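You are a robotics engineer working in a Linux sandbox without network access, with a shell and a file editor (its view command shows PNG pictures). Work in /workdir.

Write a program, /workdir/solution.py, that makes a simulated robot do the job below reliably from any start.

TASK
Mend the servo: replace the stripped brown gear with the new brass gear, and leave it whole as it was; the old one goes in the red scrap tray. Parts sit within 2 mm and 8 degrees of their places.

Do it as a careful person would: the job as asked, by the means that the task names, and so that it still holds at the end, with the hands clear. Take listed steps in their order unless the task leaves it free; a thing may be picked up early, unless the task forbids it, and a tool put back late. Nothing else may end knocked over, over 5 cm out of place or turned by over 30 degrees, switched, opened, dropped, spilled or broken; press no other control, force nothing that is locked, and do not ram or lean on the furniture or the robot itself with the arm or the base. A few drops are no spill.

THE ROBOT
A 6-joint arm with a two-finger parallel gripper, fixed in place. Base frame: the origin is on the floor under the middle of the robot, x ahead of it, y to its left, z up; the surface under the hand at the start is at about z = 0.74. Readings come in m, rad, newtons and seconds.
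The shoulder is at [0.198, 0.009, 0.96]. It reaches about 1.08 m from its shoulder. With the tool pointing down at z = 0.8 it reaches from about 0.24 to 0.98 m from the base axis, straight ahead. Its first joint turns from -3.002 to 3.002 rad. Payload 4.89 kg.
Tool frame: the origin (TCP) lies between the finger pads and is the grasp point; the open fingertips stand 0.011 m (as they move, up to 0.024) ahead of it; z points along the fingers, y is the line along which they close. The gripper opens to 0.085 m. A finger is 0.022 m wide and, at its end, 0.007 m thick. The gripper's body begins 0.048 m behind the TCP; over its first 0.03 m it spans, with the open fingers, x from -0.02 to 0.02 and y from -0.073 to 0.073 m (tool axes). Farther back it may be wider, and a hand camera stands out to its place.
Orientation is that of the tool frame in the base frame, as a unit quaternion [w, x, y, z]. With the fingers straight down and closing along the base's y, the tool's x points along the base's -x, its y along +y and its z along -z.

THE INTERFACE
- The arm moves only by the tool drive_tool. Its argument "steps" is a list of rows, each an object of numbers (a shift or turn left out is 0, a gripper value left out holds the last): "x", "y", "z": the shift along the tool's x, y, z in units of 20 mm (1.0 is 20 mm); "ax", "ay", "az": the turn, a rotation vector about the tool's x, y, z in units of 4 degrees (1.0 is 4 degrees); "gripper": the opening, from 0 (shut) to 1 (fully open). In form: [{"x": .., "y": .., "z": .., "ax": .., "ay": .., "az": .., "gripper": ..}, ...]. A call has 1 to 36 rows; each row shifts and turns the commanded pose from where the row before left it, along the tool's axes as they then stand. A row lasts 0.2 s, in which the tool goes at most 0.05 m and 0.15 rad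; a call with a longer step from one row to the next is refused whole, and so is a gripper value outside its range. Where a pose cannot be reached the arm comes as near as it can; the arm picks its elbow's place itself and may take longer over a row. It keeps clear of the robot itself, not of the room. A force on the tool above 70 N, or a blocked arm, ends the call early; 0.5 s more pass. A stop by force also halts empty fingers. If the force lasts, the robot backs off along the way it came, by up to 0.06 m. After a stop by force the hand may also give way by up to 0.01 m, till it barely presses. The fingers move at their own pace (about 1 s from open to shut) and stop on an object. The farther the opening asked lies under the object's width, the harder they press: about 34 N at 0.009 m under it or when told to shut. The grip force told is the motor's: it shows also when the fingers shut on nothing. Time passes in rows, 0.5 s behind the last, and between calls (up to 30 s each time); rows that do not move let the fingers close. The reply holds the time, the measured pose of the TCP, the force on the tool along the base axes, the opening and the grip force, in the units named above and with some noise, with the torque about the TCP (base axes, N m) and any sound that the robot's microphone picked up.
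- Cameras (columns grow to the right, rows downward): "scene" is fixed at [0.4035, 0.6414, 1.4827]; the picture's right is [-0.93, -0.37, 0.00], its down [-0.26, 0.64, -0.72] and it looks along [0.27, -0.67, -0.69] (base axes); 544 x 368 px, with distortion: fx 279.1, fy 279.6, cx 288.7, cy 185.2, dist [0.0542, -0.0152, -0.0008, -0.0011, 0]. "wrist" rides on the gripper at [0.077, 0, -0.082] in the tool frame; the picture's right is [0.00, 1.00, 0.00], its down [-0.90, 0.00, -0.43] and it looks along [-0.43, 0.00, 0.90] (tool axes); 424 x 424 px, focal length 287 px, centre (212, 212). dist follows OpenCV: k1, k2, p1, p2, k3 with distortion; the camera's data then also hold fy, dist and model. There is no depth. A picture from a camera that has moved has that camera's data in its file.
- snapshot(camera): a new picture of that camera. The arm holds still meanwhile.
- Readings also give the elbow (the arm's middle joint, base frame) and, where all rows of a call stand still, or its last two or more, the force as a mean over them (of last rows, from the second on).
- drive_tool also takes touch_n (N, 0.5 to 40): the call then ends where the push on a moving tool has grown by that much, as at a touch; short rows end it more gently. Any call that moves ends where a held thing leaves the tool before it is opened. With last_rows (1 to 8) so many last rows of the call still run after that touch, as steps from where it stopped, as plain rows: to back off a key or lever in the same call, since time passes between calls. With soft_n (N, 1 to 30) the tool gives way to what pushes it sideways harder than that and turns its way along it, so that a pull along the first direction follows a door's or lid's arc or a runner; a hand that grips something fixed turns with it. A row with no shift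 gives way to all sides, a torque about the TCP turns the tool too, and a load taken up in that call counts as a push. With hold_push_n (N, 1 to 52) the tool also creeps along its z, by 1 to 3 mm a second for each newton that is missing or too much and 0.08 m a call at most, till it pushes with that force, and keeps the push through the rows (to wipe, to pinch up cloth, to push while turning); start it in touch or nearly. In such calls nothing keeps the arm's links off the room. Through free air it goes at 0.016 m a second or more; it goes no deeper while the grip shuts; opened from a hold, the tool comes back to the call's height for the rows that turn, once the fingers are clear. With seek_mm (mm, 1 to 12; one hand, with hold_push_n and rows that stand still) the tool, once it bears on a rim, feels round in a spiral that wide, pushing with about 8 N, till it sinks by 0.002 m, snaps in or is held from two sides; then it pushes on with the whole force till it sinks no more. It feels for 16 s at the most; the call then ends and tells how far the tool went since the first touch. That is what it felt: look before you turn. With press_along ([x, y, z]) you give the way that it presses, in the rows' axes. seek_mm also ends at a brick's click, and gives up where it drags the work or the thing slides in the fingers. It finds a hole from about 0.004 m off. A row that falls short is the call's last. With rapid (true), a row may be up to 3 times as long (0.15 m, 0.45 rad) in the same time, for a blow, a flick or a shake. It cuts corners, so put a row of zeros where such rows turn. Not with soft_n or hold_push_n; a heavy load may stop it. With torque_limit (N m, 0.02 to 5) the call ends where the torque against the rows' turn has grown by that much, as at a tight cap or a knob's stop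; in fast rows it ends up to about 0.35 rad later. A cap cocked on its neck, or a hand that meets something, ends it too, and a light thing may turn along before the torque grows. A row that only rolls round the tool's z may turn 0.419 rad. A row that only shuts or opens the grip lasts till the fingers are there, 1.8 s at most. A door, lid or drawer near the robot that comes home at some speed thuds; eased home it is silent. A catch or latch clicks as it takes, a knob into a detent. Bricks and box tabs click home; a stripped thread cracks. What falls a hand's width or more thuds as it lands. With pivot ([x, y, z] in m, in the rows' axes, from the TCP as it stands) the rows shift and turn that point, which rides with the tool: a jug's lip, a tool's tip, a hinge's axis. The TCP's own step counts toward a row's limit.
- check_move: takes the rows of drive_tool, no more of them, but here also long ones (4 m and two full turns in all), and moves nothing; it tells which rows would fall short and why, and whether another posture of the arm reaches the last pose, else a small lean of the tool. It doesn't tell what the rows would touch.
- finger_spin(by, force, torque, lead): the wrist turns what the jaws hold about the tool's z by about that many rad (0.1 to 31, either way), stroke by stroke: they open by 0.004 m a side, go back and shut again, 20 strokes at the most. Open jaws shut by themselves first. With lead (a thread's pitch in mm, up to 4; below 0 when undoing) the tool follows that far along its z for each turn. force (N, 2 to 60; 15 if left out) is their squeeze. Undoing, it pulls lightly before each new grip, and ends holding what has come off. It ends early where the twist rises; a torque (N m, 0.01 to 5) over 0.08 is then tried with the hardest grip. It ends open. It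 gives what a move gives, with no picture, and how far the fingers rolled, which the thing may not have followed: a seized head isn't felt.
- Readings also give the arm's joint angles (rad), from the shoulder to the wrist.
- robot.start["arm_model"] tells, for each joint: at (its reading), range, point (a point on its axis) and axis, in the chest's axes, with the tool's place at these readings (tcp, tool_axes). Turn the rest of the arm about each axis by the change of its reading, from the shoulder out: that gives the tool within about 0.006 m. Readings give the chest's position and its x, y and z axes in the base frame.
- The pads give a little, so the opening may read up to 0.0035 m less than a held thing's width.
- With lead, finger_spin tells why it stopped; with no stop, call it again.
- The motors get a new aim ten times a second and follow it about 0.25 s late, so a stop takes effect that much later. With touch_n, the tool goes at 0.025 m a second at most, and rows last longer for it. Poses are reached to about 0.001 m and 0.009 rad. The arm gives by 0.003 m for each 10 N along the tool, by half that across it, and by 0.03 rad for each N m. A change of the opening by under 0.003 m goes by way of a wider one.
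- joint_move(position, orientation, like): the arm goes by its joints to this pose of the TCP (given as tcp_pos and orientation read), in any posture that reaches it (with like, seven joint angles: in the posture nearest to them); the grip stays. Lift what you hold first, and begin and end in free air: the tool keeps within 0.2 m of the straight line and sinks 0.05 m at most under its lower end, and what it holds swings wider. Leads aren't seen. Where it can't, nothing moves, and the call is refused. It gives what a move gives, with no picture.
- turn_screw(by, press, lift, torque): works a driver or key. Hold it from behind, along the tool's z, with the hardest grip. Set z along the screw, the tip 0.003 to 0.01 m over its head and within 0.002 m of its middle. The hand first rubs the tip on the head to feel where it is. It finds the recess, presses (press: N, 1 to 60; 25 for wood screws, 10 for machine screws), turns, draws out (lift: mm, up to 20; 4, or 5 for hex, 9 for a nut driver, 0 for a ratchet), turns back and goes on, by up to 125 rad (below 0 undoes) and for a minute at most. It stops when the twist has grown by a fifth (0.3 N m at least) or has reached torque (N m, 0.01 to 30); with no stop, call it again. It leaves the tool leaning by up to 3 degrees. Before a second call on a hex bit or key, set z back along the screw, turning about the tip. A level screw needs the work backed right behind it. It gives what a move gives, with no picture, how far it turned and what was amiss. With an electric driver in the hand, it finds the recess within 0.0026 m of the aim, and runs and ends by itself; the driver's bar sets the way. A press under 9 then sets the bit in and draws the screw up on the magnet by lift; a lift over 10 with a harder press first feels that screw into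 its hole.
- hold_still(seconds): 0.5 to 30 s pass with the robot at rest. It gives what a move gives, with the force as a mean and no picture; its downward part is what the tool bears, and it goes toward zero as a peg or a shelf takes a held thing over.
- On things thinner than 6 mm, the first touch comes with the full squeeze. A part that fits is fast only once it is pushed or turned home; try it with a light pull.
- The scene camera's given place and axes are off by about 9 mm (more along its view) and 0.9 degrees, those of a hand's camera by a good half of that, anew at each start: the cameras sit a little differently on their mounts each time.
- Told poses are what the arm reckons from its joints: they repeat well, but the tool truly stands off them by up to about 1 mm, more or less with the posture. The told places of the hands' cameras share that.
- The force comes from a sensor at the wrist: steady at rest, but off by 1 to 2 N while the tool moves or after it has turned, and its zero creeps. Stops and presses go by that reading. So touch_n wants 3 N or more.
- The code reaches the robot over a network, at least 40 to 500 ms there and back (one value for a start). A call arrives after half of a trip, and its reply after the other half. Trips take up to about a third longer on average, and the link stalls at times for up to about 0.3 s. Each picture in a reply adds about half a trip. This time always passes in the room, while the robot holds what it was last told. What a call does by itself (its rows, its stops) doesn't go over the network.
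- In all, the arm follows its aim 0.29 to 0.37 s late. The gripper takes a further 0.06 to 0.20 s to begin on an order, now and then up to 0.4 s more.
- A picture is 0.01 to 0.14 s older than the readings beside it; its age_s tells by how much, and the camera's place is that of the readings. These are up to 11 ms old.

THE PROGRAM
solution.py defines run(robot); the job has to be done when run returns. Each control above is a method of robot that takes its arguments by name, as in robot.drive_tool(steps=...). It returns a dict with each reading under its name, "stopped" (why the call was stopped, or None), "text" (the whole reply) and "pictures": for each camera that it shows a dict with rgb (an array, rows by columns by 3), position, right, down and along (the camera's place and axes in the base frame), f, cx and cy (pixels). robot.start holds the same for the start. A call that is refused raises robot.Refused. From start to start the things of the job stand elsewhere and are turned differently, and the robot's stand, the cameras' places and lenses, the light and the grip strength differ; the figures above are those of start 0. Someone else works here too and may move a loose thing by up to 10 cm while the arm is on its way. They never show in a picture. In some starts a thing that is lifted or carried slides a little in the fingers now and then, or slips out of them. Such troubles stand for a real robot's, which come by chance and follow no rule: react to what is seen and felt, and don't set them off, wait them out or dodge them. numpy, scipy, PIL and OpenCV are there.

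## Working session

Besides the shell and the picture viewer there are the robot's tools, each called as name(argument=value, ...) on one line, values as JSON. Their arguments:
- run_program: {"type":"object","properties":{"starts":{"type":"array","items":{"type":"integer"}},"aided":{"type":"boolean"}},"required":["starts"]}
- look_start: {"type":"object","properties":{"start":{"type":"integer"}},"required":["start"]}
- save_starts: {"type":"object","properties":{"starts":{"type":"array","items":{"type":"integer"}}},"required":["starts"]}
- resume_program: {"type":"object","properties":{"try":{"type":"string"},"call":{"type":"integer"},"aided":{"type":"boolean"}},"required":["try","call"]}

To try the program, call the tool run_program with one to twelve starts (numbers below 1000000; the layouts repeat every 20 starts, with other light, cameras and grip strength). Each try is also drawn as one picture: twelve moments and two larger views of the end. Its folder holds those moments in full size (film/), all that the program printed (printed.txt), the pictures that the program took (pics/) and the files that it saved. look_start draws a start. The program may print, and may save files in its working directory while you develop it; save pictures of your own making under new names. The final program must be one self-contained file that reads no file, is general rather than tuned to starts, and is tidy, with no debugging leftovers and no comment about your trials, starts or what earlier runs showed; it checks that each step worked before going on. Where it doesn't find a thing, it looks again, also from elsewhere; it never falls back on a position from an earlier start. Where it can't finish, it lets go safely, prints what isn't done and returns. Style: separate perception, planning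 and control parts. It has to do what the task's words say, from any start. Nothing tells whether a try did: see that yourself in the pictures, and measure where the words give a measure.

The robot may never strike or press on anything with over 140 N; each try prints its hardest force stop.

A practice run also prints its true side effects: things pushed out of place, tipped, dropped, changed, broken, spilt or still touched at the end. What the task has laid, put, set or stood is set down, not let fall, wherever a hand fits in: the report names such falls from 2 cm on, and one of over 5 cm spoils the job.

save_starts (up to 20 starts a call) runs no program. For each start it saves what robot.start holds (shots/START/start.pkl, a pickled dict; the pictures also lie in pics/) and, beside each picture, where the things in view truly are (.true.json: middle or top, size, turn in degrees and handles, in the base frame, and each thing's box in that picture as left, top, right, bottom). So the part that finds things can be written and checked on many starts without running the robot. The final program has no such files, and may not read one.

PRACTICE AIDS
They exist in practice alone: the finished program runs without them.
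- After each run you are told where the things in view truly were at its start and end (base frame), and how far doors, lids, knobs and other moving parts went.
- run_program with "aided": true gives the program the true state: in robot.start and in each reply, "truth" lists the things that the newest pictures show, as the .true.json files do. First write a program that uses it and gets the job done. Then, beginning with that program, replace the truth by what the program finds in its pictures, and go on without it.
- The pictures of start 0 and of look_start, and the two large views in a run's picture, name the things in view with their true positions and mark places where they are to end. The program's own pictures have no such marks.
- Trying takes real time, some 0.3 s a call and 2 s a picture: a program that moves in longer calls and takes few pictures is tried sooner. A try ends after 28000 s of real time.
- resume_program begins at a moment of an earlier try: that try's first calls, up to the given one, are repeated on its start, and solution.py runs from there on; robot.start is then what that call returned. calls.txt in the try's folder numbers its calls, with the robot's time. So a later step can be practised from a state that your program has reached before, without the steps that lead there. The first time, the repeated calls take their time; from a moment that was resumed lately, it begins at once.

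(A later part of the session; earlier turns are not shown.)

run_program(starts=[700000,711021,722042,733063,744084,755105,766126,777147,788168,799189,810210,821231])

```text
start 700000: the program ran to its end; ended at 511 s after 298 calls; force stops 0; side effects: none; picture: runs/038_start700000/film.png
truly, at the start (base frame, m): servo in its vice middle [0.59, -0.279, 0.779], turned -44.0 degrees; new brass gear middle [0.622, -0.471, 0.75], turned 102.0 degrees; black gear cover middle [0.59, -0.279, 0.808], turned -44.0 degrees; red servo wheel middle [0.578, -0.268, 0.829], turned -44.0 degrees; scrap tray top [0.631, -0.096, 0.744], turned -72.0 degrees; red scrap tray middle [0.631, -0.096, 0.755], turned -72.0 degrees
truly, at the end (base frame, m): servo in its vice middle [0.59, -0.279, 0.779], turned -44.0 degrees; grey output gear middle [0.578, -0.268, 0.819], turned -44.0 degrees; black gear cover middle [0.59, -0.279, 0.808], turned -44.0 degrees; red servo wheel middle [0.578, -0.268, 0.829], turned -44.0 degrees; stripped brown gear middle [0.63, -0.095, 0.75], turned -9.0 degrees; scrap tray top [0.631, -0.096, 0.744], turned -72.0 degrees; red scrap tray middle [0.631, -0.096, 0.755], turned -72.0 degrees; servo leaflet middle [0.865, -0.295, 0.873], turned -88.0 degrees
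The servo is mended and the brown gear is in the scrap tray.

start 711021: the program ran to its end; ended at 508 s after 291 calls; force stops 0; side effects: none; picture: runs/038_start711021/film.png
truly, at the start (base frame, m): servo in its vice middle [0.647, -0.359, 0.779], turned -122.0 degrees; new brass gear middle [0.587, -0.605, 0.75], turned -132.0 degrees; black gear cover middle [0.647, -0.359, 0.808], turned -122.0 degrees; red servo wheel middle [0.656, -0.346, 0.829], turned -122.0 degrees; scrap tray top [0.607, -0.182, 0.744], turned -76.0 degrees; teal junior t-shirt middle [0.616, 0.2, 0.778], its own corners (two of the hem, then the upper outer ends) [[0.609, 0.176, 0.773], [0.641, 0.198, 0.746], [0.557, 0.223, 0.745], [0.712, 0.26, 0.745]], the middle of its top edge [0.631, 0.269, 0.746], 17% lying open; white laundry tub middle [0.61, 0.21, 0.775], turned 0.0 degrees; red scrap tray middle [0.607, -0.182, 0.755], turned -76.0 degrees
truly, at the end (base frame, m): servo in its vice middle [0.647, -0.359, 0.779], turned -122.0 degrees; black gear cover middle [0.647, -0.359, 0.808], turned -122.0 degrees; red servo wheel middle [0.656, -0.346, 0.829], turned -122.0 degrees; stripped brown gear middle [0.607, -0.183, 0.75], turned -17.0 degrees; scrap tray top [0.607, -0.182, 0.744], turned -76.0 degrees; red scrap tray middle [0.607, -0.182, 0.755], turned -76.0 degrees; servo leaflet middle [0.853, -0.336, 0.873], turned -92.0 degrees
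The servo is mended and the brown gear is in the scrap tray.

start 722042: the program ran to its end; ended at 536 s after 277 calls; force stops 0; side effects: none; picture: runs/038_start722042/film.png
truly, at the start (base frame, m): servo in its vice middle [0.679, -0.308, 0.779], turned -61.0 degrees; new brass gear middle [0.583, -0.208, 0.746], turned -81.0 degrees; black gear cover middle [0.679, -0.308, 0.808], turned -61.0 degrees; red servo wheel middle [0.671, -0.294, 0.829], turned -61.0 degrees; scrap tray top [0.609, -0.042, 0.744], turned -77.0 degrees
truly, at the end (base frame, m): servo in its vice middle [0.678, -0.308, 0.779], turned -61.0 degrees; black gear cover middle [0.678, -0.308, 0.808], turned -61.0 degrees; red servo wheel middle [0.671, -0.294, 0.829], turned -61.0 degrees; stripped brown gear middle [0.609, -0.042, 0.75], turned -4.0 degrees; scrap tray top [0.609, -0.042, 0.744], turned -77.0 degrees; red scrap tray middle [0.609, -0.042, 0.755], turned -77.0 degrees; servo leaflet middle [0.865, -0.26, 0.873], turned -90.0 degrees
The servo is mended and the brown gear is in the scrap tray.

start 733063: the program ran to its end; ended at 511 s after 282 calls; force stops 0; side effects: none; picture: runs/038_start733063/film.png
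truly, at the start (base frame, m): servo in its vice middle [0.271, 0.493, 0.779], turned -44.0 degrees; new brass gear middle [0.316, 0.612, 0.746], turned -106.0 degrees; black gear cover middle [0.271, 0.493, 0.808], turned -44.0 degrees; red servo wheel middle [0.259, 0.505, 0.829], turned -44.0 degrees; scrap tray top [0.122, 0.592, 0.744], turned 0.0 degrees; red scrap tray middle [0.122, 0.592, 0.755], turned 0.0 degrees; teal junior t-shirt middle [-0.249, 0.566, 0.778], its own corners (two of the hem, then the upper outer ends) [[-0.226, 0.559, 0.773], [-0.247, 0.592, 0.746], [-0.273, 0.507, 0.745], [-0.309, 0.662, 0.745]], the middle of its top edge [-0.318, 0.581, 0.746], 17% lying open
truly, at the end (base frame, m): servo in its vice middle [0.27, 0.493, 0.779], turned -44.0 degrees; grey output gear middle [0.259, 0.505, 0.819], turned -44.0 degrees; black gear cover middle [0.27, 0.493, 0.808], turned -43.0 degrees; red servo wheel middle [0.259, 0.504, 0.829], turned -44.0 degrees; stripped brown gear middle [0.121, 0.592, 0.75], turned 78.0 degrees; scrap tray top [0.122, 0.592, 0.744], turned 0.0 degrees; red scrap tray middle [0.122, 0.592, 0.755], turned 0.0 degrees; servo leaflet middle [0.312, 0.804, 0.873], turned 4.0 degrees
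The servo is mended and the brown gear is in the scrap tray.

start 744084: the program ran to its end; ended at 484 s after 286 calls; force stops 0; side effects: none; picture: runs/038_start744084/film.png
truly, at the start (base frame, m): servo in its vice middle [0.407, 0.586, 0.779], turned -19.0 degrees; new brass gear middle [0.637, 0.499, 0.75], turned 0.0 degrees; black gear cover middle [0.407, 0.586, 0.808], turned -19.0 degrees; red servo wheel middle [0.392, 0.591, 0.829], turned -19.0 degrees; scrap tray top [0.205, 0.572, 0.744], turned 13.0 degrees; teal junior t-shirt middle [-0.199, 0.566, 0.778], its own corners (two of the hem, then the upper outer ends) [[-0.176, 0.559, 0.773], [-0.197, 0.592, 0.746], [-0.223, 0.507, 0.745], [-0.259, 0.662, 0.745]], the middle of its top edge [-0.268, 0.581, 0.746], 17% lying open; white laundry tub middle [-0.21, 0.56, 0.775], turned 90.0 degrees; red scrap tray middle [0.205, 0.572, 0.755], turned 13.0 degrees
truly, at the end (base frame, m): servo in its vice middle [0.407, 0.586, 0.779], turned -19.0 degrees; black gear cover middle [0.407, 0.586, 0.808], turned -19.0 degrees; red servo wheel middle [0.392, 0.591, 0.829], turned -19.0 degrees; stripped brown gear middle [0.205, 0.572, 0.75], turned 70.0 degrees; scrap tray top [0.205, 0.572, 0.744], turned 13.0 degrees; red scrap tray middle [0.205, 0.572, 0.755], turned 13.0 degrees; servo leaflet middle [0.427, 0.8, 0.873], turned 2.0 degrees
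The servo is mended and the brown gear is in the scrap tray.

start 755105: the program ran to its end; ended at 482 s after 272 calls; force stops 0; side effects: none; picture: runs/038_start755105/film.png
truly, at the start (base frame, m): servo in its vice middle [0.578, -0.268, 0.779], turned -78.0 degrees; new brass gear middle [0.673, -0.438, 0.746], turned 174.0 degrees; grey output gear middle [0.575, -0.252, 0.819], turned -78.0 degrees; black gear cover middle [0.578, -0.268, 0.808], turned -78.0 degrees; red servo wheel middle [0.575, -0.252, 0.829], turned -78.0 degrees; scrap tray top [0.712, -0.237, 0.744], turned 175.0 degrees; red scrap tray middle [0.712, -0.237, 0.755], turned 175.0 degrees; servo leaflet middle [0.914, -0.332, 0.873], turned -89.0 degrees
truly, at the end (base frame, m): servo in its vice middle [0.578, -0.268, 0.779], turned -78.0 degrees; grey output gear middle [0.575, -0.252, 0.819], turned -78.0 degrees; black gear cover middle [0.578, -0.268, 0.808], turned -78.0 degrees; red servo wheel middle [0.575, -0.252, 0.829], turned -79.0 degrees; stripped brown gear middle [0.711, -0.237, 0.75], turned -19.0 degrees; scrap tray top [0.712, -0.237, 0.744], turned 175.0 degrees; red scrap tray middle [0.712, -0.237, 0.755], turned 175.0 degrees; servo leaflet middle [0.914, -0.332, 0.873], turned -89.0 degrees
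The servo is mended and the brown gear is in the scrap tray.

start 766126: the program ran to its end; ended at 493 s after 293 calls; force stops 0; side effects: none; picture: runs/038_start766126/film.png
truly, at the start (base frame, m): servo in its vice middle [0.323, 0.546, 0.779], turned 7.0 degrees; new brass gear middle [0.629, 0.498, 0.75], turned 100.0 degrees; black gear cover middle [0.323, 0.546, 0.808], turned 7.0 degrees; red servo wheel middle [0.307, 0.544, 0.829], turned 7.0 degrees; scrap tray top [0.162, 0.589, 0.744], turned 20.0 degrees; red scrap tray middle [0.162, 0.589, 0.755], turned 20.0 degrees; servo leaflet middle [0.332, 0.803, 0.873], turned 0.0 degrees; teal junior t-shirt middle [-0.199, 0.566, 0.778], its own corners (two of the hem, then the upper outer ends) [[-0.176, 0.559, 0.773], [-0.197, 0.592, 0.746], [-0.223, 0.507, 0.745], [-0.259, 0.662, 0.745]], the middle of its top edge [-0.268, 0.581, 0.746], 17% lying open
truly, at the end (base frame, m): servo in its vice middle [0.323, 0.546, 0.779], turned 7.0 degrees; grey output gear middle [0.307, 0.544, 0.819], turned 7.0 degrees; black gear cover middle [0.323, 0.546, 0.808], turned 7.0 degrees; red servo wheel middle [0.307, 0.544, 0.829], turned 7.0 degrees; stripped brown gear middle [0.162, 0.59, 0.75], turned 75.0 degrees; scrap tray top [0.162, 0.589, 0.744], turned 20.0 degrees; red scrap tray middle [0.162, 0.589, 0.755], turned 20.0 degrees; servo leaflet middle [0.332, 0.803, 0.873], turned 0.0 degrees
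The servo is mended and the brown gear is in the scrap tray.

start 777147: the program ran to its end; ended at 548 s after 296 calls; force stops 0; side effects: none; picture: runs/038_start777147/film.png
truly, at the start (base frame, m): servo in its vice middle [0.338, 0.6, 0.779], turned -25.0 degrees; new brass gear middle [0.543, 0.601, 0.75], turned -113.0 degrees; black gear cover middle [0.338, 0.6, 0.808], turned -25.0 degrees; red servo wheel middle [0.323, 0.607, 0.829], turned -25.0 degrees; scrap tray top [0.186, 0.618, 0.744], turned 0.0 degrees; teal junior t-shirt middle [-0.199, 0.566, 0.778], its own corners (two of the hem, then the upper outer ends) [[-0.176, 0.559, 0.773], [-0.197, 0.592, 0.746], [-0.223, 0.507, 0.745], [-0.259, 0.662, 0.745]], the middle of its top edge [-0.268, 0.581, 0.746], 17% lying open; white laundry tub middle [-0.21, 0.56, 0.775], turned 90.0 degrees; red scrap tray middle [0.186, 0.618, 0.755], turned 0.0 degrees
truly, at the end (base frame, m): servo in its vice middle [0.337, 0.6, 0.779], turned -25.0 degrees; black gear cover middle [0.337, 0.6, 0.808], turned -25.0 degrees; red servo wheel middle [0.323, 0.607, 0.829], turned -26.0 degrees; stripped brown gear middle [0.186, 0.618, 0.75], turned 73.0 degrees; scrap tray top [0.186, 0.618, 0.744], turned 0.0 degrees; red scrap tray middle [0.186, 0.618, 0.755], turned 0.0 degrees; servo leaflet middle [0.424, 0.802, 0.873], turned 1.0 degrees
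The servo is mended and the brown gear is in the scrap tray.

start 788168: the program ran to its end; ended at 517 s after 291 calls; force stops 0; side effects: none; picture: runs/038_start788168/film.png
truly, at the start (base frame, m): servo in its vice middle [0.248, 0.634, 0.779], turned -8.0 degrees; new brass gear middle [0.327, 0.509, 0.746], turned -57.0 degrees; grey output gear middle [0.232, 0.636, 0.819], turned -8.0 degrees; black gear cover middle [0.248, 0.634, 0.808], turned -8.0 degrees; red servo wheel middle [0.232, 0.636, 0.829], turned -8.0 degrees; scrap tray top [0.295, 0.379, 0.744], turned 90.0 degrees; servo leaflet middle [0.248, 0.82, 0.873], turned 0.0 degrees; red scrap tray middle [0.295, 0.379, 0.755], turned 90.0 degrees
truly, at the end (base frame, m): servo in its vice middle [0.248, 0.634, 0.779], turned -8.0 degrees; black gear cover middle [0.248, 0.634, 0.808], turned -8.0 degrees; red servo wheel middle [0.232, 0.636, 0.829], turned -8.0 degrees; stripped brown gear middle [0.293, 0.379, 0.75], turned 52.0 degrees; scrap tray top [0.295, 0.379, 0.744], turned 90.0 degrees; red scrap tray middle [0.295, 0.379, 0.755], turned 90.0 degrees
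The servo is mended and the brown gear is in the scrap tray.

start 799189: the program ran to its end; ended at 533 s after 280 calls; force stops 0; side effects: none; picture: runs/038_start799189/film.png
truly, at the start (base frame, m): servo in its vice middle [0.677, -0.277, 0.779], turned -85.0 degrees; new brass gear middle [0.63, -0.472, 0.75], turned -48.0 degrees; black gear cover middle [0.677, -0.277, 0.808], turned -85.0 degrees; red servo wheel middle [0.676, -0.261, 0.829], turned -85.0 degrees; scrap tray top [0.7, -0.097, 0.744], turned -80.0 degrees; teal junior t-shirt middle [0.666, 0.299, 0.778], its own corners (two of the hem, then the upper outer ends) [[0.659, 0.276, 0.773], [0.692, 0.297, 0.746], [0.607, 0.323, 0.745], [0.762, 0.36, 0.745]], the middle of its top edge [0.681, 0.369, 0.746], 17% lying open; white laundry tub middle [0.66, 0.31, 0.775], turned 0.0 degrees; red scrap tray middle [0.7, -0.097, 0.755], turned -80.0 degrees
truly, at the end (base frame, m): servo in its vice middle [0.677, -0.277, 0.779], turned -85.0 degrees; grey output gear middle [0.676, -0.261, 0.819], turned -76.0 degrees; black gear cover middle [0.677, -0.277, 0.808], turned -85.0 degrees; red servo wheel middle [0.676, -0.261, 0.829], turned -85.0 degrees; stripped brown gear middle [0.699, -0.097, 0.75], turned -8.0 degrees; scrap tray top [0.7, -0.097, 0.744], turned -80.0 degrees; red scrap tray middle [0.7, -0.097, 0.755], turned -80.0 degrees; servo leaflet middle [0.907, -0.201, 0.873], turned -90.0 degrees
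The servo is mended and the brown gear is in the scrap tray.

start 810210: the program ran to its end; ended at 625 s after 349 calls; force stops 0; side effects: none; picture: runs/038_start810210/film.png
truly, at the start (base frame, m): servo in its vice middle [0.372, 0.566, 0.779], turned -41.0 degrees; new brass gear middle [0.533, 0.416, 0.746], turned -163.0 degrees; black gear cover middle [0.372, 0.566, 0.808], turned -41.0 degrees; red servo wheel middle [0.36, 0.577, 0.829], turned -41.0 degrees; scrap tray top [0.152, 0.566, 0.744], turned 16.0 degrees; white servo tray middle [0.638, 0.57, 0.749], turned 0.0 degrees
truly, at the end (base frame, m): servo in its vice middle [0.372, 0.566, 0.779], turned -41.0 degrees; black gear cover middle [0.372, 0.566, 0.808], turned -42.0 degrees; red servo wheel middle [0.36, 0.577, 0.829], turned -42.0 degrees; stripped brown gear middle [0.152, 0.567, 0.75], turned 73.0 degrees; scrap tray top [0.152, 0.566, 0.744], turned 16.0 degrees; red scrap tray middle [0.152, 0.566, 0.755], turned 16.0 degrees; servo leaflet middle [0.315, 0.819, 0.873], turned 1.0 degrees
The servo is mended and the brown gear is in the scrap tray.

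start 821231: the program ran to its end; ended at 269 s after 148 calls; force stops 0; side effects: none; picture: runs/038_start821231/film.png
truly, at the start (base frame, m): servo in its vice middle [0.534, -0.283, 0.779], turned -48.0 degrees; new brass gear middle [0.665, -0.228, 0.746], turned 177.0 degrees; grey output gear middle [0.523, -0.271, 0.819], turned -48.0 degrees; black gear cover middle [0.534, -0.283, 0.808], turned -48.0 degrees; red servo wheel middle [0.523, -0.271, 0.829], turned -48.0 degrees; scrap tray top [0.603, -0.067, 0.744], turned -84.0 degrees; red scrap tray middle [0.603, -0.067, 0.755], turned -84.0 degrees; servo leaflet middle [0.85, -0.268, 0.873], turned -93.0 degrees
truly, at the end (base frame, m): servo in its vice middle [0.534, -0.283, 0.779], turned -48.0 degrees; black gear cover middle [0.429, -0.337, 0.754], turned -48.0 degrees; red servo wheel middle [0.48, -0.187, 0.745], turned -48.0 degrees; scrap tray top [0.603, -0.067, 0.744], turned -84.0 degrees; teal junior t-shirt middle [0.616, 0.3, 0.778], its own corners (two of the hem, then the upper outer ends) [[0.609, 0.276, 0.773], [0.641, 0.298, 0.746], [0.557, 0.323, 0.745], [0.711, 0.36, 0.745]], the middle of its top edge [0.631, 0.369, 0.746], 17% lying open; red scrap tray middle [0.603, -0.067, 0.755], turned -84.0 degrees; white laundry tub middle [0.61, 0.31, 0.775], turned 0.0 degrees
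Stopped: the output gear was not found. Not done: take off the output gear; put the brown gear in the scrap tray; fit the brass gear; fit the output gear; fit the cover; fit the wheel; see that the brown gear is still in the scrap tray.
```

```bash
cd /workdir && sed -n 520,900p solution.py
```

```text
    tint = (tint - np.median(tint)).clip(0)
    shown = 1 - cv2.dilate(view.silhouette(view.hiders), np.ones((5, 5))).astype(np.float32)
    near, wide = (cv2.GaussianBlur(tint * shown, (0, 0), sigma) / (cv2.GaussianBlur(shown, (0, 0), sigma) + 1e-4)
                  for sigma in (0.5 * size, 1.3 * size))
    contrast = (near - wide) * shown
    window = np.ones((2 * int(size) + 1,) * 2)
    rows, columns = np.nonzero((contrast == cv2.dilate(contrast, window)) & (contrast > 0.005))
    best = np.argsort(-contrast[rows, columns])[:count]
    return view.on_level(np.c_[columns, rows][best], z + thing.shape.middle[2]) - thing.shape.middle


def recognise(view, shape, guess, reach, swing=0.0, depth=0.0):
    """The upright pose that fits the view best, and its score.

    It may be off guess by reach on its level, by swing in its turn and by depth in its height.
    """
    swing = min(swing, shape.period / 2)
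    turns = np.linspace(-swing, swing, 2 * round(swing / (6 * DEG)) + 1)
    shift, turn = np.array([3, 3, 0]) + depth / MM, (0, 0, 4 if shape.period else 0)
    pose, score = max((refine([view], shape, start, shift, turn)
                       for start in (search(view, shape, guess, reach, turns), guess)), key=lambda fit: fit[1])
    return like_turned(pose, shape, guess.yaw), score


def triangulate(views, shape, first):
    """Find in the second view what the first shows at the pose first; returns its pose in both and its score."""
    second, _ = recognise(views[1], shape, first, 8 * MM, 24 * DEG)
    across = []
    for view, pose in zip(views, (first, second)):
        ray = pose.outer(shape.middle) - view.camera.p
        across.append(np.eye(3) - np.outer(ray, ray) / (ray @ ray))
    middle = np.linalg.solve(sum(across), sum(a @ view.camera.p for a, view in zip(across, views)))
    return refine(views, shape, Pose(middle - shape.middle, second.R), (2, 2, 2), (0, 0, 3 if shape.period else 0))


def held_pose(view, shape, grip, tool):
    """A held part's pose in the tool frame, seen near grip, where it should be; None if it has slid from there."""
    expected = tool @ grip
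    pose, score = recognise(view, shape, expected, 5 * MM, 24 * DEG, 1 * MM)
    if score < FAIR_FIT or np.linalg.norm(pose.p - expected.p) > 1.8 * MM:
        return None
    expected = expected.turned(wrap(pose.yaw - expected.yaw) * UP)
    pose, _ = refine([view], shape, expected, (0.4, 0.4, 0.8), (0, 0, 2 if shape.period else 0))
    return tool.inverse() @ pose


def sightings(view, thing, z, depth):
    """Poses at which the view seems to show a thing standing about at the level z, the likeliest first."""
    fits = [recognise(view, thing.shape, Pose.upright(place), 0.8 * thing.shape.radius, np.pi, depth)
            for place in patches(view, thing, z, 4)]
    return [pose for pose, score in sorted(fits, key=lambda fit: -fit[1]) if score > GOOD_FIT]


def bare_table(view, centre, reach=0.3, cell=2.5 * MM):
    """Places on the table around centre, and how far the table is seen to be bare around each."""
    steps = np.arange(-reach, reach, cell)
    places = centre + np.stack(np.meshgrid(steps, steps, [0.0]), -1)[:, :, 0]
    pixels = view.project(places)
    logs = np.log(cv2.blur(view.colours(pixels), (3, 3)).clip(0) + 15)
    shown = view.frames(pixels)
    logs -= np.median(logs[shown & (level_distance(places, centre) < reach / 2)], 0)
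    bare = shown & (np.ptp(logs, axis=-1) < 0.2) & (np.abs(logs.mean(-1)) < 0.7)
    room = cv2.distanceTransform(np.pad(bare, 1).astype(np.uint8), cv2.DIST_L2, 5)[1:-1, 1:-1] * cell
    return places[::4, ::4].reshape(-1, 3), room[::4, ::4].ravel()


# ======================================================================================
# Planning
# ======================================================================================

CARRY_HEIGHT = 0.145        # of the TCP over the table: a held part clears the servo
OVERVIEW_HEIGHT = 0.34      # the hand clears all that stands on the table
HOVER = 35 * MM             # how high over a grasp the hand stops to look
FINGER_ROOM = 12 * MM       # how much wider than a part the fingers open
NUDGES = [np.zeros(3), *MM * heading(np.array([0, 180, 90, 270]) * DEG)]    # of the aim, for each try at a seat


class Bench:
    """What is known of the things on the table."""

    def __init__(self):
        self.table_z = NOMINAL_TABLE_Z
        self.poses = {}     # of what stands by itself
        self.seated = {RED_WHEEL, BLACK_COVER, GREY_GEAR, BROWN_GEAR}

    def seat(self, part):
        return self.poses[SERVO] @ Pose(np.array(part.seat) * MM)

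    def pose(self, thing):
        return self.seat(thing) if thing in self.seated else self.poses[thing]

    def solids(self, but=()):
        known = [*self.poses, *self.seated] if SERVO in self.poses else []
        return [(OPEN_SERVO if thing is SERVO else thing.shape, self.pose(thing))
                for thing in known if thing not in but]


def homeward(place):
    """The yaw at a place that points to the robot."""
    return np.arctan2(-place[1], -place[0])


def within_reach(place):
    return 0.33 < np.hypot(place[0], place[1]) < 0.95


def drawn_in(tool):
    """The tool pose, taken toward the robot as far as the arm needs at that height."""
    excess = np.hypot(*tool.p[:2]) - np.interp(tool.p[2], [0.8, 0.9, 1.1], [0.96, 0.94, 0.85])
    return tool.shifted(max(excess, 0) * heading(homeward(tool.p)))


def lookouts(centre):
    """Places to look from for a thing that should be near centre."""
    frame = Pose.upright(centre, homeward(centre))
    places = [frame.outer([near, side, 0]) for near, side in
              [(0, 0), (0, 0.2), (0, -0.2), (0.15, 0), (-0.1, 0.1), (-0.1, -0.1), (0.12, 0.35), (0.12, -0.35)]]
    return [place for place in places if within_reach(place)]


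def sweep(start):
    """Places to look from on an arc about the robot, beginning at the hand."""
    return [-0.6 * heading(homeward(start) + turn * DEG) for turn in (0, -25, 25, -50, 50)]


def calibration_poses(wheel, table_z):
    """Tool poses that show the servo from several sides and in several parts of the picture."""
    stations = [(70, 0, 0, 130), (35, -40, 40, 130), (0, 0, 0, 210), (0, -50, 0, 130),
                (-35, -40, -40, 130), (-70, 0, 0, 130)]
    return [Pose.downward([*wheel[:2], table_z], homeward(wheel) + turn * DEG) @ Pose(np.array([x, y, -z]) * MM)
            for turn, x, y, z in stations]


def grasp_pose(part, pose):
    """The tool pose that grips a part standing at pose."""
    tips = Pose.upright(pose.p, pose.yaw).outer(np.array(part.tips) * MM)
    return Pose.downward(tips + fingertip_reach(part.width) * UP, pose.yaw + np.pi + part.grip_turn)


def clearance(part, pose, solids):
    """How far the open hand stays from solids when it is about to grip a part at pose."""
    hand = Shape(hand_shape(part.width + FINGER_ROOM).solids + [CAMERA_BODY])
    tool = grasp_pose(part, pose)
    return min((hand.distance(tool.inner(at.outer(shape.body()))).min() for shape, at in solids), default=np.inf)


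def hover_pose(part, pose, solids=()):
    """The tool pose over a grasp, raised until the hand is clear of solids."""
    pose = pose.shifted(HOVER * UP)
    while clearance(part, pose, solids) < 8 * MM:
        pose = pose.shifted(10 * MM * UP)
    return grasp_pose(part, pose)


def grasp_turns(part, pose, solids):
    """The turns of the hand about a part that give as good a grip, the clearest and smallest first."""
    turns = [0, 45, -45, 90, -90] if part.shape.period < np.pi else [0]
    return sorted(np.array(turns) * DEG, key=lambda turn: -min(clearance(part, pose.turned(turn * UP), solids), 8 * MM))


def parking_pose(part, bench, places, room):
    """Where to lay a part: on bare table on the robot's side of the servo, as near as the hand allows."""
    servo = bench.poses[SERVO]
    away = level_distance(places, servo.p)
    fit = (room > max(part.shape.radius + 20 * MM, 45 * MM)) & (away > 0.1)
    fit &= (places - servo.p) @ heading(homeward(servo.p)) > 0.4 * away
    for pose in bench.poses.values():
        fit &= level_distance(places, pose.p) > 75 * MM
    for place in places[fit][np.argsort(away[fit])]:
        pose = Pose.upright(place, servo.yaw)
        if within_reach(place) and clearance(part, pose, bench.solids()) > 20 * MM:
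            return pose
    return None


# ======================================================================================
# Control
# ======================================================================================

ROW_SHIFT, ROW_TURN, MOST_ROWS = 20 * MM, 4 * DEG, 36


class Unfinished(Exception):
    """A step cannot be done."""


class Slipped(Exception):
    """The held part has left the fingers."""


def path_rows(start, goal, step):
    """Rows along the straight line from start to goal, turning the way that the wrist can."""
    def swing(pose):
        return wrap(pose.yaw - homeward(pose.p))

    turn = (swing(goal) - swing(start) + wrap(homeward(goal.p) - homeward(start.p))) * UP
    lean = rotation_vector(goal.R @ start.turned(turn).R.T)
    shift = goal.p - start.p
    count = int(max(np.linalg.norm(shift) / step, np.linalg.norm(turn + lean) / 0.12)) + 1
    poses = [start.turned(t * turn).turned(t * lean).shifted(t * shift) for t in np.linspace(0, 1, count + 1)]
    changes = [a.inverse() @ b for a, b in zip(poses, poses[1:])]
    return [dict(zip(("x", "y", "z", "ax", "ay", "az"),
                     np.r_[change.p / ROW_SHIFT, rotation_vector(change.R) / ROW_TURN].tolist()))
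            for change in changes]


class Arm:
    """Moves the tool. Rows shift the commanded pose, so that pose is kept track of as `aim`."""

    def __init__(self, robot):
        self.robot, self.reading = robot, robot.start
        self.aim = self.pose
        self.holding, self.snapped = False, False

    @property
    def pose(self):
        w, x, y, z = self.reading["orientation"]
        return Pose(self.reading["tcp_pos"], Rotation.from_quat([x, y, z, w]).as_matrix())

    @property
    def gap(self):
        return self.reading["finger_gap"]

    @property
    def hand(self):
        return hand_shape(self.gap), self.pose

    @property
    def load(self):
        return self.reading.get("mean force", self.reading["ft_force"])[2]

    def drive(self, rows, goal, **options):
        """Run rows that lead to goal; returns whether they ran to their end."""
        for first in range(0, len(rows), MOST_ROWS):
            self.reading = self.robot.drive_tool(steps=rows[first:first + MOST_ROWS], **options)
            self.snapped |= "snap" in str(self.reading.get("heard"))
            slipped = self.holding and (self.gap < 2 * MM or "left the tool" in str(self.reading["stopped"]))
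            if slipped or self.reading["stopped"]:
                break
        self.aim = goal.at_height(self.pose.p[2]) if self.reading["stopped"] else goal
        off = self.aim.inverse() @ self.pose
        if np.linalg.norm(off.p) > 6 * MM or np.linalg.norm(rotation_vector(off.R)) > 2 * DEG:
            self.aim = self.pose
        if slipped:
            self.holding = False
            raise Slipped
        return self.aim is goal

    def move(self, *way, step=35 * MM, rest=2, **options):
        rows = [row for start, goal in zip((self.aim, *way), way) for row in path_rows(start, goal, step)]
        return self.drive(rows + [{}] * rest, way[-1], **options)

    def rise(self, by, step=15 * MM, rest=0):
        return self.move(self.aim.shifted(by * UP), step=step, rest=rest)

    def travel(self, goal, over):
        """Go to goal, crossing no lower than the height over; returns whether the arm reaches that far."""
        height = max(over, goal.p[2], self.aim.p[2])
        above = drawn_in(goal.at_height(height))
        if self.aim.p[2] < height - 3 * MM:
            self.move(drawn_in(self.aim.at_height(height)), step=25 * MM, rest=0)
        arrived = self.move(above, above, goal)
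        if self.reading["stopped"]:
            raise Unfinished("the arm was stopped on its way")
        return arrived

    def trim(self, tolerance):
        """The tool stops up to a millimetre off its aim, differently each time: come in anew till it is near."""
        goal = self.aim
        for attempt in range(10):
            error = self.pose.p - goal.p
            if np.hypot(*error[:2]) < tolerance * (1 + 0.15 * attempt) and abs(error[2]) < 0.7 * MM:
                return
            self.aim = goal.shifted(0.35 * error)
            self.move(goal.shifted(5 * MM * UP).turned(2 * DEG * UP), goal)

    def lower(self, z):
        """Come straight down to the height z; returns False if something is in the way."""
        return self.move(self.aim.at_height(z), step=4 * MM, touch_n=4)

    def press(self, lowest, force):
        """Go down till something bears the force, ease off and return that height; None if nothing does.

        The force reading is off after a fast move, so the tool should have come down slowly.
        """
        free, height, sinking = self.load, self.pose.p[2], True
        for _ in range(30):
            if sinking and self.load - free < 1 and self.aim.p[2] > lowest + MM:
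                self.move(self.aim.at_height(lowest), step=0.8 * MM, rest=0, touch_n=3)
            self.rise(-MM, rest=2)
            height, sinking = self.pose.p[2], self.pose.p[2] < height - 0.5 * MM
            if self.load - free > force:
                self.move(self.aim.at_height(height), rest=0)
                return height
            if height < lowest:
                break
        return None

    def seek(self, force):
        """Feel round for a way down from where the tool bears; returns the height at which it ends."""
        self.drive([{}] * 3, self.aim, hold_push_n=force, seek_mm=2)
        self.aim = self.pose
        return self.aim.p[2]

    def open(self, gap):
        self.holding = False
        self.drive([{"gripper": min(gap / FULL_OPENING, 1.0)}, {}], self.aim)

    def grip(self, width):
        """Shut the fingers; returns whether they hold something of that width."""
        self.drive([{"gripper": 0.0}, {}, {}], self.aim)
        self.holding = abs(self.gap - width) < 2.5 * MM
        return self.holding


# ======================================================================================
# The job
# ======================================================================================

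TRIES = 6


class Scout:
    """Carries the hand camera about and keeps the bench's poses up to date."""

    def __init__(self, robot, arm, bench):
        self.robot, self.arm, self.bench = robot, arm, bench
        self.mount = Pose()

    def look(self, hiders=()):
        return View(self.robot.snapshot(camera="wrist")["pictures"]["wrist"], self.mount, [*hiders, self.arm.hand])

    def look_from(self, tool, hiders=()):
        self.arm.travel(tool, self.bench.table_z + CARRY_HEIGHT)
        return self.look(hiders)

    def overlook(self, place, hiders=(), aside=0.0):
        tool = Pose.downward([*place[:2], self.bench.table_z + OVERVIEW_HEIGHT], homeward(place))
        return self.look_from(drawn_in(tool @ Pose([0, aside, 0])), hiders)

    def find(self, thing, places, depth=4 * MM):
        """Look for a thing from above each place in turn; it may seem off the table's level by depth.

        What looks like it has to stand on the table when seen from two sides, as a printed picture does not.
        """
        shape, z, before = thing.shape, self.bench.table_z, self.bench.poses.get(thing)
        hiders = [] if thing is SERVO else self.bench.solids(but=[thing])

        def unexpected(pose):
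            return before is None or level_distance(pose.p, before.p) > 0.12

        for place, baseline in zip(places, cycle([0.07, 0.1])):
            for pose in sorted(sightings(self.overlook(place, hiders), thing, z, depth), key=unexpected):
                if within_reach(pose.p):
                    views = [self.overlook(pose.p, hiders, aside) for aside in (-baseline, baseline)]
                    pose, _ = recognise(views[0], shape, pose, 0.8 * shape.radius, np.pi, depth)
                    pose, score = triangulate(views, shape, pose)
                    if score > (GOOD_FIT if unexpected(pose) else FAIR_FIT) and abs(pose.p[2] - z) < depth + 12 * MM:
                        return pose
        raise Unfinished(f"the {thing.name} was not found")

    def find_loose(self, thing):
        before = self.bench.poses.get(thing, self.bench.poses[SERVO])
        pose = self.find(thing, lookouts(before.p))
        yaw = before.yaw if thing in self.bench.poses else homeward(pose.p) + np.pi
        self.bench.poses[thing] = like_turned(pose, thing.shape, yaw)

    def hints(self):
        """Places where the scene camera shows something like the servo or the scrap tray."""
        start = self.robot.start
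        joints = [(Shape([Box(*[(-75, 75)] * 3)]), Pose(np.add(point, start["chest position"])))
                  for point in start["arm_model"]["point"][:-1]]
        view = View(start["pictures"]["scene"], hiders=joints)
        return [place for thing in (SERVO, TRAY)
                for place in list(filter(within_reach, patches(view, thing, self.bench.table_z, 8)))[:1]]

    def find_servo(self):
        """Find the closed servo, and use it to learn how the hand camera sits and how high the table is."""
        places = self.hints() + sweep(self.arm.pose.p)
        for attempt in range(TRIES):
            servo = self.find(SERVO, places, 15 * MM)
```

```bash
cd /workdir && sed -n 900,1217p solution.py
```

```text
            servo = self.find(SERVO, places, 15 * MM)
            places.insert(0, servo.p)
            turn = (0, 30, -30)[attempt % 3] * DEG
            view = self.look_from(Pose.downward(servo.p + 0.2 * UP, homeward(servo.p) + turn))
            servo, _ = recognise(view, CLOSED_SERVO, servo, 15 * MM, depth=5 * MM)
            wheel, score = recognise(view, WHEEL, servo.shifted(RED_WHEEL.seat[2] * MM * UP), 28 * MM, np.pi)
            if score < FAIR_FIT:
                continue
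            if servo.inner(wheel.p)[0] > 0:
                servo = servo.turned(np.pi * UP)
            views = []
            for tool in calibration_poses(wheel.p, max(servo.p[2], self.bench.table_z)):
                self.arm.move(tool)
                views.append(self.look())
            mount, (servo, wheel), scores = calibrate(views, [(CLOSED_SERVO, servo), (WHEEL, wheel)])
            if scores[:, 0].min() < FAIR_FIT or np.median(scores[:, 1]) < GOOD_FIT:
                continue
            if table_z := self.feel_height(servo):
                self.mount = mount.shifted((table_z - servo.p[2]) * UP @ view.told.R)
                self.bench.table_z, self.bench.poses[SERVO] = table_z, servo.at_height(table_z)
                return
        raise Unfinished("the servo could not be measured")

    def feel_height(self, servo):
        """The table's height, by a touch on the wheel: pictures cannot tell a higher table from a lower camera."""
        wheel = servo.outer(np.array(RED_WHEEL.seat) * MM)
        stack = wheel[2] - servo.p[2] + WHEEL_HEIGHT + fingertip_reach(0)
        low, high = np.sort([servo.p[2], self.bench.table_z]) + stack
        self.arm.move(Pose.downward([*wheel[:2], high + 28 * MM], homeward(wheel)))
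        self.arm.open(0)
        self.arm.lower(high + 12 * MM)
        height = self.arm.press(low - 10 * MM, 2)
        self.arm.rise(20 * MM)
        return height and height - stack

    def check_servo(self, view):
        """Update the servo's pose from a close view; returns whether it still is about where it was."""
        bench, before = self.bench, self.bench.poses[SERVO]
        pose, score = recognise(view, OPEN_SERVO, before, 8 * MM, 6 * DEG)
        if score < GOOD_FIT:
            pose = like_turned(self.find(SERVO, lookouts(before.p)), CLOSED_SERVO, before.yaw)
        bench.poses[SERVO] = pose.at_height(bench.table_z)
        return score >= GOOD_FIT and level_distance(pose.p, before.p) < 3 * MM

    def check_tray(self, view):
        """Update the scrap tray's pose from a view; returns whether it still is about where it was."""
        before = self.bench.poses[TRAY]
        pose, score = recognise(view, SCRAP_TRAY, before, 15 * MM, 6 * DEG)
        if score < FAIR_FIT:
            self.find_loose(TRAY)
            return False
        self.bench.poses[TRAY] = pose
        return level_distance(pose.p, before.p) < 5 * MM

    def parking_place(self, part):
        servo = self.bench.poses[SERVO].p
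        centre = servo + 0.14 * heading(homeward(servo))
        for aside in (0, -0.12, 0.12):
            if pose := parking_pose(part, self.bench, *bare_table(self.overlook(centre, aside=aside), centre)):
                return pose
        raise Unfinished(f"there is no room to lay the {part.name}")

    def measure(self, part, attempt=0):
        """Look at a part from one side and then from just over its grasp; returns its pose, or None."""
        bench, expected, seated = self.bench, self.bench.pose(part), part in self.bench.seated
        hiders = bench.solids(but=[part, SERVO] if seated else [part]) + [(MIDDLE_PIN, bench.poses[SERVO])]
        hover = hover_pose(part, expected, hiders)
        turn = (60, -45)[attempt % 2] * DEG * np.sign(wrap(homeward(hover.p) - hover.yaw) or 1)
        side = self.look_from(hover.turned(turn * UP).at_height(bench.table_z + CARRY_HEIGHT), hiders)
        pose, score = recognise(side, part.shape, expected, (5 if seated else 25) * MM, 24 * DEG)
        if score > FAIR_FIT:
            near = self.look_from(hover_pose(part, pose, hiders), hiders)
            pose, score = triangulate([side, near], part.shape, pose)
        return pose if score > FAIR_FIT else None

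    def locate(self, part):
        """Measure a loose part, and search for it if it is not where it was."""
        for attempt in range(TRIES):
            if pose := self.measure(part, attempt):
                self.bench.poses[part] = pose
                return pose
            self.find_loose(part)
        raise Unfinished(f"the {part.name} could not be measured")

    def locate_seat(self, part):
        """Measure the servo from just over the grasp of a part that sits on it."""
        bench = self.bench
        for _ in range(TRIES):
            if self.check_servo(self.look_from(hover_pose(part, bench.seat(part)), bench.solids(but=[SERVO]))):
                return bench.seat(part)
        raise Unfinished("the servo could not be measured")


class Mender:
    """Takes the steps of the job, and checks each."""

    def __init__(self, robot):
        self.arm, self.bench = Arm(robot), Bench()
        self.scout = Scout(robot, self.arm, self.bench)
        self.held = None            # the part in the hand
        self.grip = None            # its pose in the tool frame
        self.rest = None            # where it can be laid aside
        self.home = None            # the part that was last felt to go home
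        self.misses = 0             # grasps that have failed in a row
        self.regrips = Counter()    # how often each part was laid aside to be gripped anew

    def steps(self):
        """Each step's name, action, check and thing."""
        return ([("find the servo, the scrap tray and the brass gear", self.survey, self.is_found, BRASS_GEAR)]
                + [(f"take off the {part.name}", self.take_off, self.is_off, part)
                   for part in (RED_WHEEL, BLACK_COVER, GREY_GEAR)]
                + [("put the brown gear in the scrap tray", self.scrap, self.is_scrapped, BROWN_GEAR)]
                + [(f"fit the {part.name}", self.fit, self.is_fitted, part)
                   for part in (BRASS_GEAR, GREY_GEAR, BLACK_COVER, RED_WHEEL)]
                + [("see that the brown gear is still in the scrap tray", self.scrap, self.is_scrapped, BROWN_GEAR)])

    def take(self, action, check, part):
        """Repeat an action until its check passes."""
        for _ in range(TRIES):
            if check(part):
                return
            try:
                action(part)
            except Slipped:
                self.note_slip()
        if not check(part):
            raise Unfinished(f"each try with the {part.name} failed")

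    # Checks

    def is_found(self, part):
        return part in self.bench.poses

    def is_off(self, part):
        return part not in self.bench.seated and self.scout.locate(part) is not None

    def is_scrapped(self, part):
        bench = self.bench
        if part in bench.seated:
            return False
        view = self.scout.overlook(bench.poses[TRAY].p, bench.solids(but=[TRAY, part]))
        self.scout.check_tray(view)
        pose, score = recognise(view, part.shape, bench.poses[part], 50 * MM)
        return score > GOOD_FIT and TRAY_INSIDE.distance(bench.poses[TRAY].inner(pose.p)) < 0

    def is_fitted(self, part):
        if part is not self.home:
            return False
        for attempt in range(2):
            if pose := self.scout.measure(part, attempt):
                off = self.scout.locate_seat(part).inverse() @ pose
                if np.hypot(*off.p[:2]) < 1.7 * MM and abs(off.p[2]) < part.slack and abs(off.yaw) < 5 * DEG:
                    return True
        return False

    # Actions

    def survey(self, spare):
        self.scout.find_servo()
        self.scout.find_loose(TRAY)
        self.scout.find_loose(spare)

    def take_off(self, part):
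        self.rest = self.scout.parking_place(part)
        if self.pick(part):
            self.lay_aside()

    def scrap(self, part):
        bench, self.rest = self.bench, None
        if not self.pick(part):
            return
        for _ in range(TRIES):
            tray = bench.poses[TRAY].p
            place = Pose.upright([*tray[:2], bench.table_z + TRAY_FLOOR], homeward(tray) + np.pi)
            view = self.look_past_part(place, 25 * MM, bench.solids(but=[TRAY]))
            if self.scout.check_tray(view) and self.set_down(place):
                return
        self.lay_aside()

    def fit(self, part):
        """Put a part on its seat. One that seems to have slid is gripped anew, and after two times led by feel."""
        self.home = None
        if not self.pick(part):
            return
        for nudge in NUDGES:
            if not self.sight_seat(part) and self.regrips[part] < 2:
                break
            if self.insert(part, nudge):
                self.bench.seated.add(part)
                self.home = part
                self.let_go()
                return
        self.regrips[part] += 1
        self.lay_aside()

    # Handling

    def carry_to(self, tool):
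        if not self.arm.travel(tool, self.bench.table_z + CARRY_HEIGHT):
            raise Unfinished("a place is out of the arm's reach")

    def pick(self, part):
        """Grip a part and lift it clear; returns whether that worked."""
        arm, bench = self.arm, self.bench
        arm.open(part.width + FINGER_ROOM)
        if part in bench.seated:
            pose, turn = self.scout.locate_seat(part), 0
        else:
            pose = self.rest = self.scout.locate(part)
            turns = grasp_turns(part, pose, bench.solids(but=[part]))
            turn = turns[self.misses // 2 % len(turns)]
        tool = grasp_pose(part, pose.turned(turn * UP))
        if turn:
            self.carry_to(tool.at_height(bench.table_z + CARRY_HEIGHT))
        arm.move(tool.shifted(HOVER * UP))
        arm.trim(0.35 * MM)
        if not (arm.lower(tool.p[2]) and arm.grip(part.width)):
            self.misses += 1
            arm.open(part.width + FINGER_ROOM)
            arm.rise(HOVER)
            return False
        grip = tool.inverse() @ (pose if part.shape.period else pose.turned(turn * UP))
        self.held, self.grip, self.misses = part, grip.shifted((arm.pose.inner(pose.p) - grip.p) * [1, 0, 1]), 0
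        bench.seated.discard(part)
        bench.poses.pop(part, None)
        arm.rise(part.entry + 3 * MM, 3 * MM)
        return True

    def let_go(self):
        part, self.held = self.held, None
        self.arm.open(part.width + FINGER_ROOM)
        self.arm.rise(HOVER, 10 * MM, rest=1)

    def note_slip(self):
        """Take a part that has left the fingers to be right below them, until it is seen."""
        bench, part, pose = self.bench, self.held, self.arm.pose @ self.grip
        if level_distance(pose.p, bench.seat(part).p) < 3 * MM:
            bench.seated.add(part)
        else:
            bench.poses[part] = Pose.upright([*pose.p[:2], bench.table_z], pose.yaw)
        self.held = None
        self.arm.rise(HOVER)
        self.arm.open(part.width + FINGER_ROOM)

    def set_down(self, pose):
        """Lower the held part to pose, and let go if it is felt to stand there; returns whether it does."""
        tool = pose @ self.grip.inverse()
        self.carry_to(tool.shifted(HOVER * UP))
        if not (self.arm.lower(tool.p[2] + 10 * MM) and self.arm.press(tool.p[2] - 10 * MM, 2)):
            return False
        self.bench.poses[self.held] = pose
        self.let_go()
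        return True

    def lay_aside(self):
        for _ in range(TRIES):
            if self.rest and self.set_down(self.rest):
                return
            self.rest = self.scout.parking_place(self.held)
        raise Unfinished(f"the {self.held.name} could not be set down")

    def look_past_part(self, pose, back, hiders):
        """Look at the place where the held part is to go, with the hand drawn back from it."""
        tool = (pose @ self.grip.inverse()).at_height(self.bench.table_z + CARRY_HEIGHT + 10 * MM)
        view = self.scout.look_from(tool @ Pose([-back, 0, 0]), hiders)
        view.hiders.append((self.held.shape, self.arm.pose @ self.grip))
        return view

    def sight_seat(self, part):
        """Measure the servo and the part in the fingers; returns False if the part has slid in them."""
        bench = self.bench
        for _ in range(TRIES):
            view = self.look_past_part(bench.seat(part), 25 * MM + part.shape.radius, bench.solids(but=[SERVO]))
            if self.scout.check_servo(view):
                view.hiders = [self.arm.hand]
                grip = held_pose(view, part.shape, self.grip, self.arm.pose)
                self.grip = grip or self.grip
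                return grip is not None
        raise Unfinished("the servo could not be measured")

    def insert(self, part, nudge):
        """Lower the held part on its seat, feeling for it if need be; returns whether it went home."""
        arm, seat = self.arm, self.bench.seat(part)
        tool = seat.shifted(seat.R @ nudge) @ self.grip.inverse()

        def is_home(height):
            return arm.snapped or height < tool.p[2] + part.slack

        self.carry_to(tool.shifted((part.clear + 8 * MM) * UP))
        arm.snapped = False
        arm.trim(0.25 * MM)
        arm.lower(tool.p[2] + part.entry + 3 * MM)
        height = arm.press(tool.p[2] - 5 * MM, part.push)
        if height and (is_home(height) or is_home(arm.seek(part.push))):
            return True
        arm.rise(part.entry + 3 * MM, 3 * MM)
        return False

    def leave(self):
        """Set down what is still held, and take the hand clear."""
        with suppress(Slipped, Unfinished):
            if self.held:
                self.lay_aside()
        self.arm.holding = False
        self.arm.move(drawn_in(self.arm.aim.at_height(self.bench.table_z + OVERVIEW_HEIGHT)), step=25 * MM)


def run(robot):
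    mender = Mender(robot)
    steps = mender.steps()
    try:
        while steps:
            mender.take(*steps[0][1:])
            steps.pop(0)
        print("The servo is mended and the brown gear is in the scrap tray.")
    except (Unfinished, robot.Refused) as reason:
        print(f"Stopped: {reason}. Not done: {'; '.join(step[0] for step in steps)}.")
    mender.leave()
```

View /workdir/runs/038_start821231/film.png

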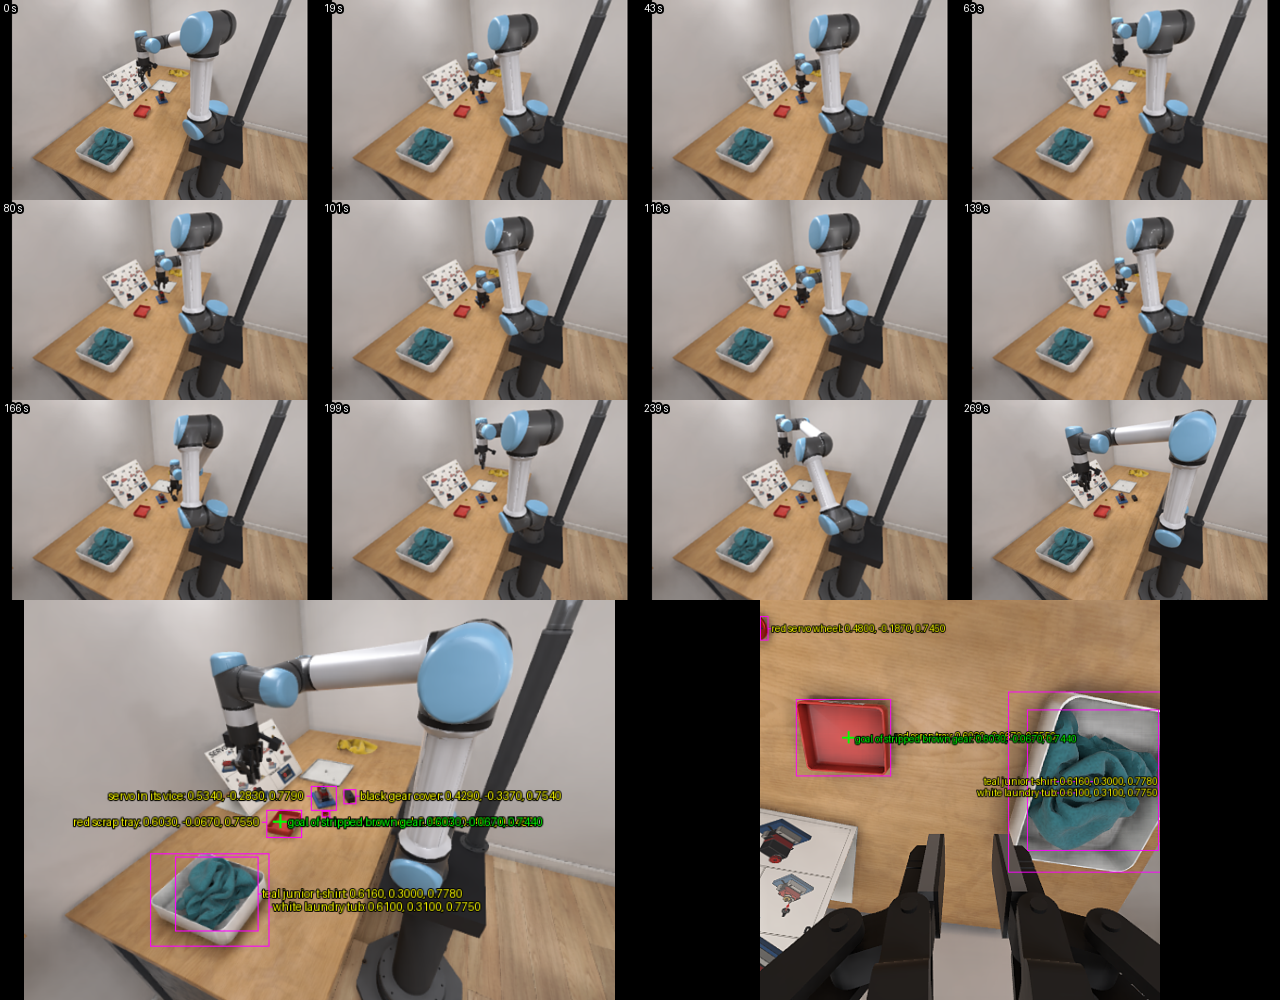

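```bash
cd /workdir && ls runs/038_start821231 runs/038_start821231/pics | head -120; cat dev/sheet.py; cut -c1-220 runs/038_start821231/calls.txt | sed -n 85,150p; for d in runs/038_*; do echo $d $(ls $d/pics/*wrist.png | wc -l); done
```

```text
runs/038_start821231:
calls.txt
film
film.png
pics
printed.txt
solution.py

runs/038_start821231/pics:
000_scene.json
000_scene.png
000_wrist.json
000_wrist.png
003_wrist.json
003_wrist.png
006_wrist.json
006_wrist.png
008_wrist.json
008_wrist.png
011_wrist.json
011_wrist.png
013_wrist.json
013_wrist.png
016_wrist.json
016_wrist.png
018_wrist.json
018_wrist.png
020_wrist.json
020_wrist.png
023_wrist.json
023_wrist.png
025_wrist.json
025_wrist.png
039_wrist.json
039_wrist.png
042_wrist.json
042_wrist.png
044_wrist.json
044_wrist.png
047_wrist.json
047_wrist.png
049_wrist.json
049_wrist.png
052_wrist.json
052_wrist.png
054_wrist.json
054_wrist.png
058_wrist.json
058_wrist.png
081_wrist.json
081_wrist.png
084_wrist.json
084_wrist.png
087_wrist.json
087_wrist.png
091_wrist.json
091_wrist.png
113_wrist.json
113_wrist.png
116_wrist.json
116_wrist.png
119_wrist.json
119_wrist.png
123_wrist.json
123_wrist.png
135_wrist.json
135_wrist.png
139_wrist.json
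139_wrist.png
141_wrist.json
141_wrist.png
143_wrist.json
143_wrist.png
146_wrist.json
146_wrist.png
148_wrist.json
148_wrist.png
150_wrist.json
150_wrist.png
153_wrist.json
153_wrist.png
155_wrist.json
155_wrist.png
157_wrist.json
157_wrist.png
159_wrist.json
159_wrist.png
162_wrist.json
162_wrist.png
164_wrist.json
164_wrist.png
166_wrist.json
166_wrist.png
168_wrist.json
168_wrist.png
171_wrist.json
171_wrist.png
173_wrist.json
173_wrist.png
175_wrist.json
175_wrist.png
178_wrist.json
178_wrist.png
import sys,glob,cv2,numpy as np
fs=sorted(glob.glob(f'/workdir/runs/{sys.argv[1]}/pics/*wrist.png'))[int(sys.argv[2]):int(sys.argv[3])]
S=200; ims=[]
for f in fs:
    im=cv2.resize(cv2.imread(f),(S,S),interpolation=cv2.INTER_AREA); cv2.putText(im,f.split('/')[-1][:3],(2,14),0,0.5,(0,255,0),1); ims.append(im)
while len(ims)%8: ims.append(ims[0]*0)
cv2.imwrite('/tmp/sheet_%s.png'%sys.argv[1],np.vstack([np.hstack(ims[i:i+8]) for i in range(0,len(ims),8)]))
85 152.3 s drive_tool
86 153.3 s drive_tool
87 154.9 s drive_tool
88 156.7 s drive_tool
89 158.3 s drive_tool
90 161.7 s drive_tool
91 161.8 s snapshot
92 165.9 s drive_tool
93 166.0 s snapshot
94 169.5 s drive_tool
95 171.9 s drive_tool
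96 172.1 s snapshot
97 173.8 s drive_tool
98 177.2 s drive_tool
99 177.3 s snapshot
100 178.9 s drive_tool
101 180.5 s drive_tool
102 183.5 s drive_tool
103 185.4 s drive_tool
104 187.2 s drive_tool
105 188.4 s drive_tool
106 189.6 s drive_tool
107 191.0 s drive_tool
108 192.5 s drive_tool
109 196.2 s drive_tool
110 196.3 s snapshot
111 198.8 s drive_tool
112 201.6 s drive_tool
113 201.8 s snapshot
114 205.6 s drive_tool
115 205.7 s snapshot
116 208.2 s drive_tool
117 208.3 s snapshot
118 211.0 s drive_tool
119 211.1 s snapshot
120 213.6 s drive_tool
121 213.7 s snapshot
122 218.0 s drive_tool
123 218.1 s snapshot
124 222.5 s drive_tool
125 222.6 s snapshot
126 226.3 s drive_tool
127 226.6 s snapshot
128 229.1 s drive_tool
129 229.3 s snapshot
130 233.9 s drive_tool
131 234.1 s snapshot
132 238.7 s drive_tool
133 238.8 s snapshot
134 241.7 s drive_tool
135 241.8 s snapshot
136 245.3 s drive_tool
137 245.5 s snapshot
138 248.3 s drive_tool
139 248.5 s snapshot
140 252.1 s drive_tool
141 252.2 s snapshot
142 255.4 s drive_tool
143 255.6 s snapshot
144 260.6 s drive_tool
145 260.8 s snapshot
146 267.0 s drive_tool
147 267.1 s snapshot
148 269.0 s drive_tool
runs/038_start700000 62
runs/038_start711021 62
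runs/038_start722042 57
runs/038_start733063 57
runs/038_start744084 57
runs/038_start755105 57
runs/038_start766126 63
runs/038_start777147 63
runs/038_start788168 65
runs/038_start799189 57
runs/038_start810210 67
runs/038_start821231 46
```

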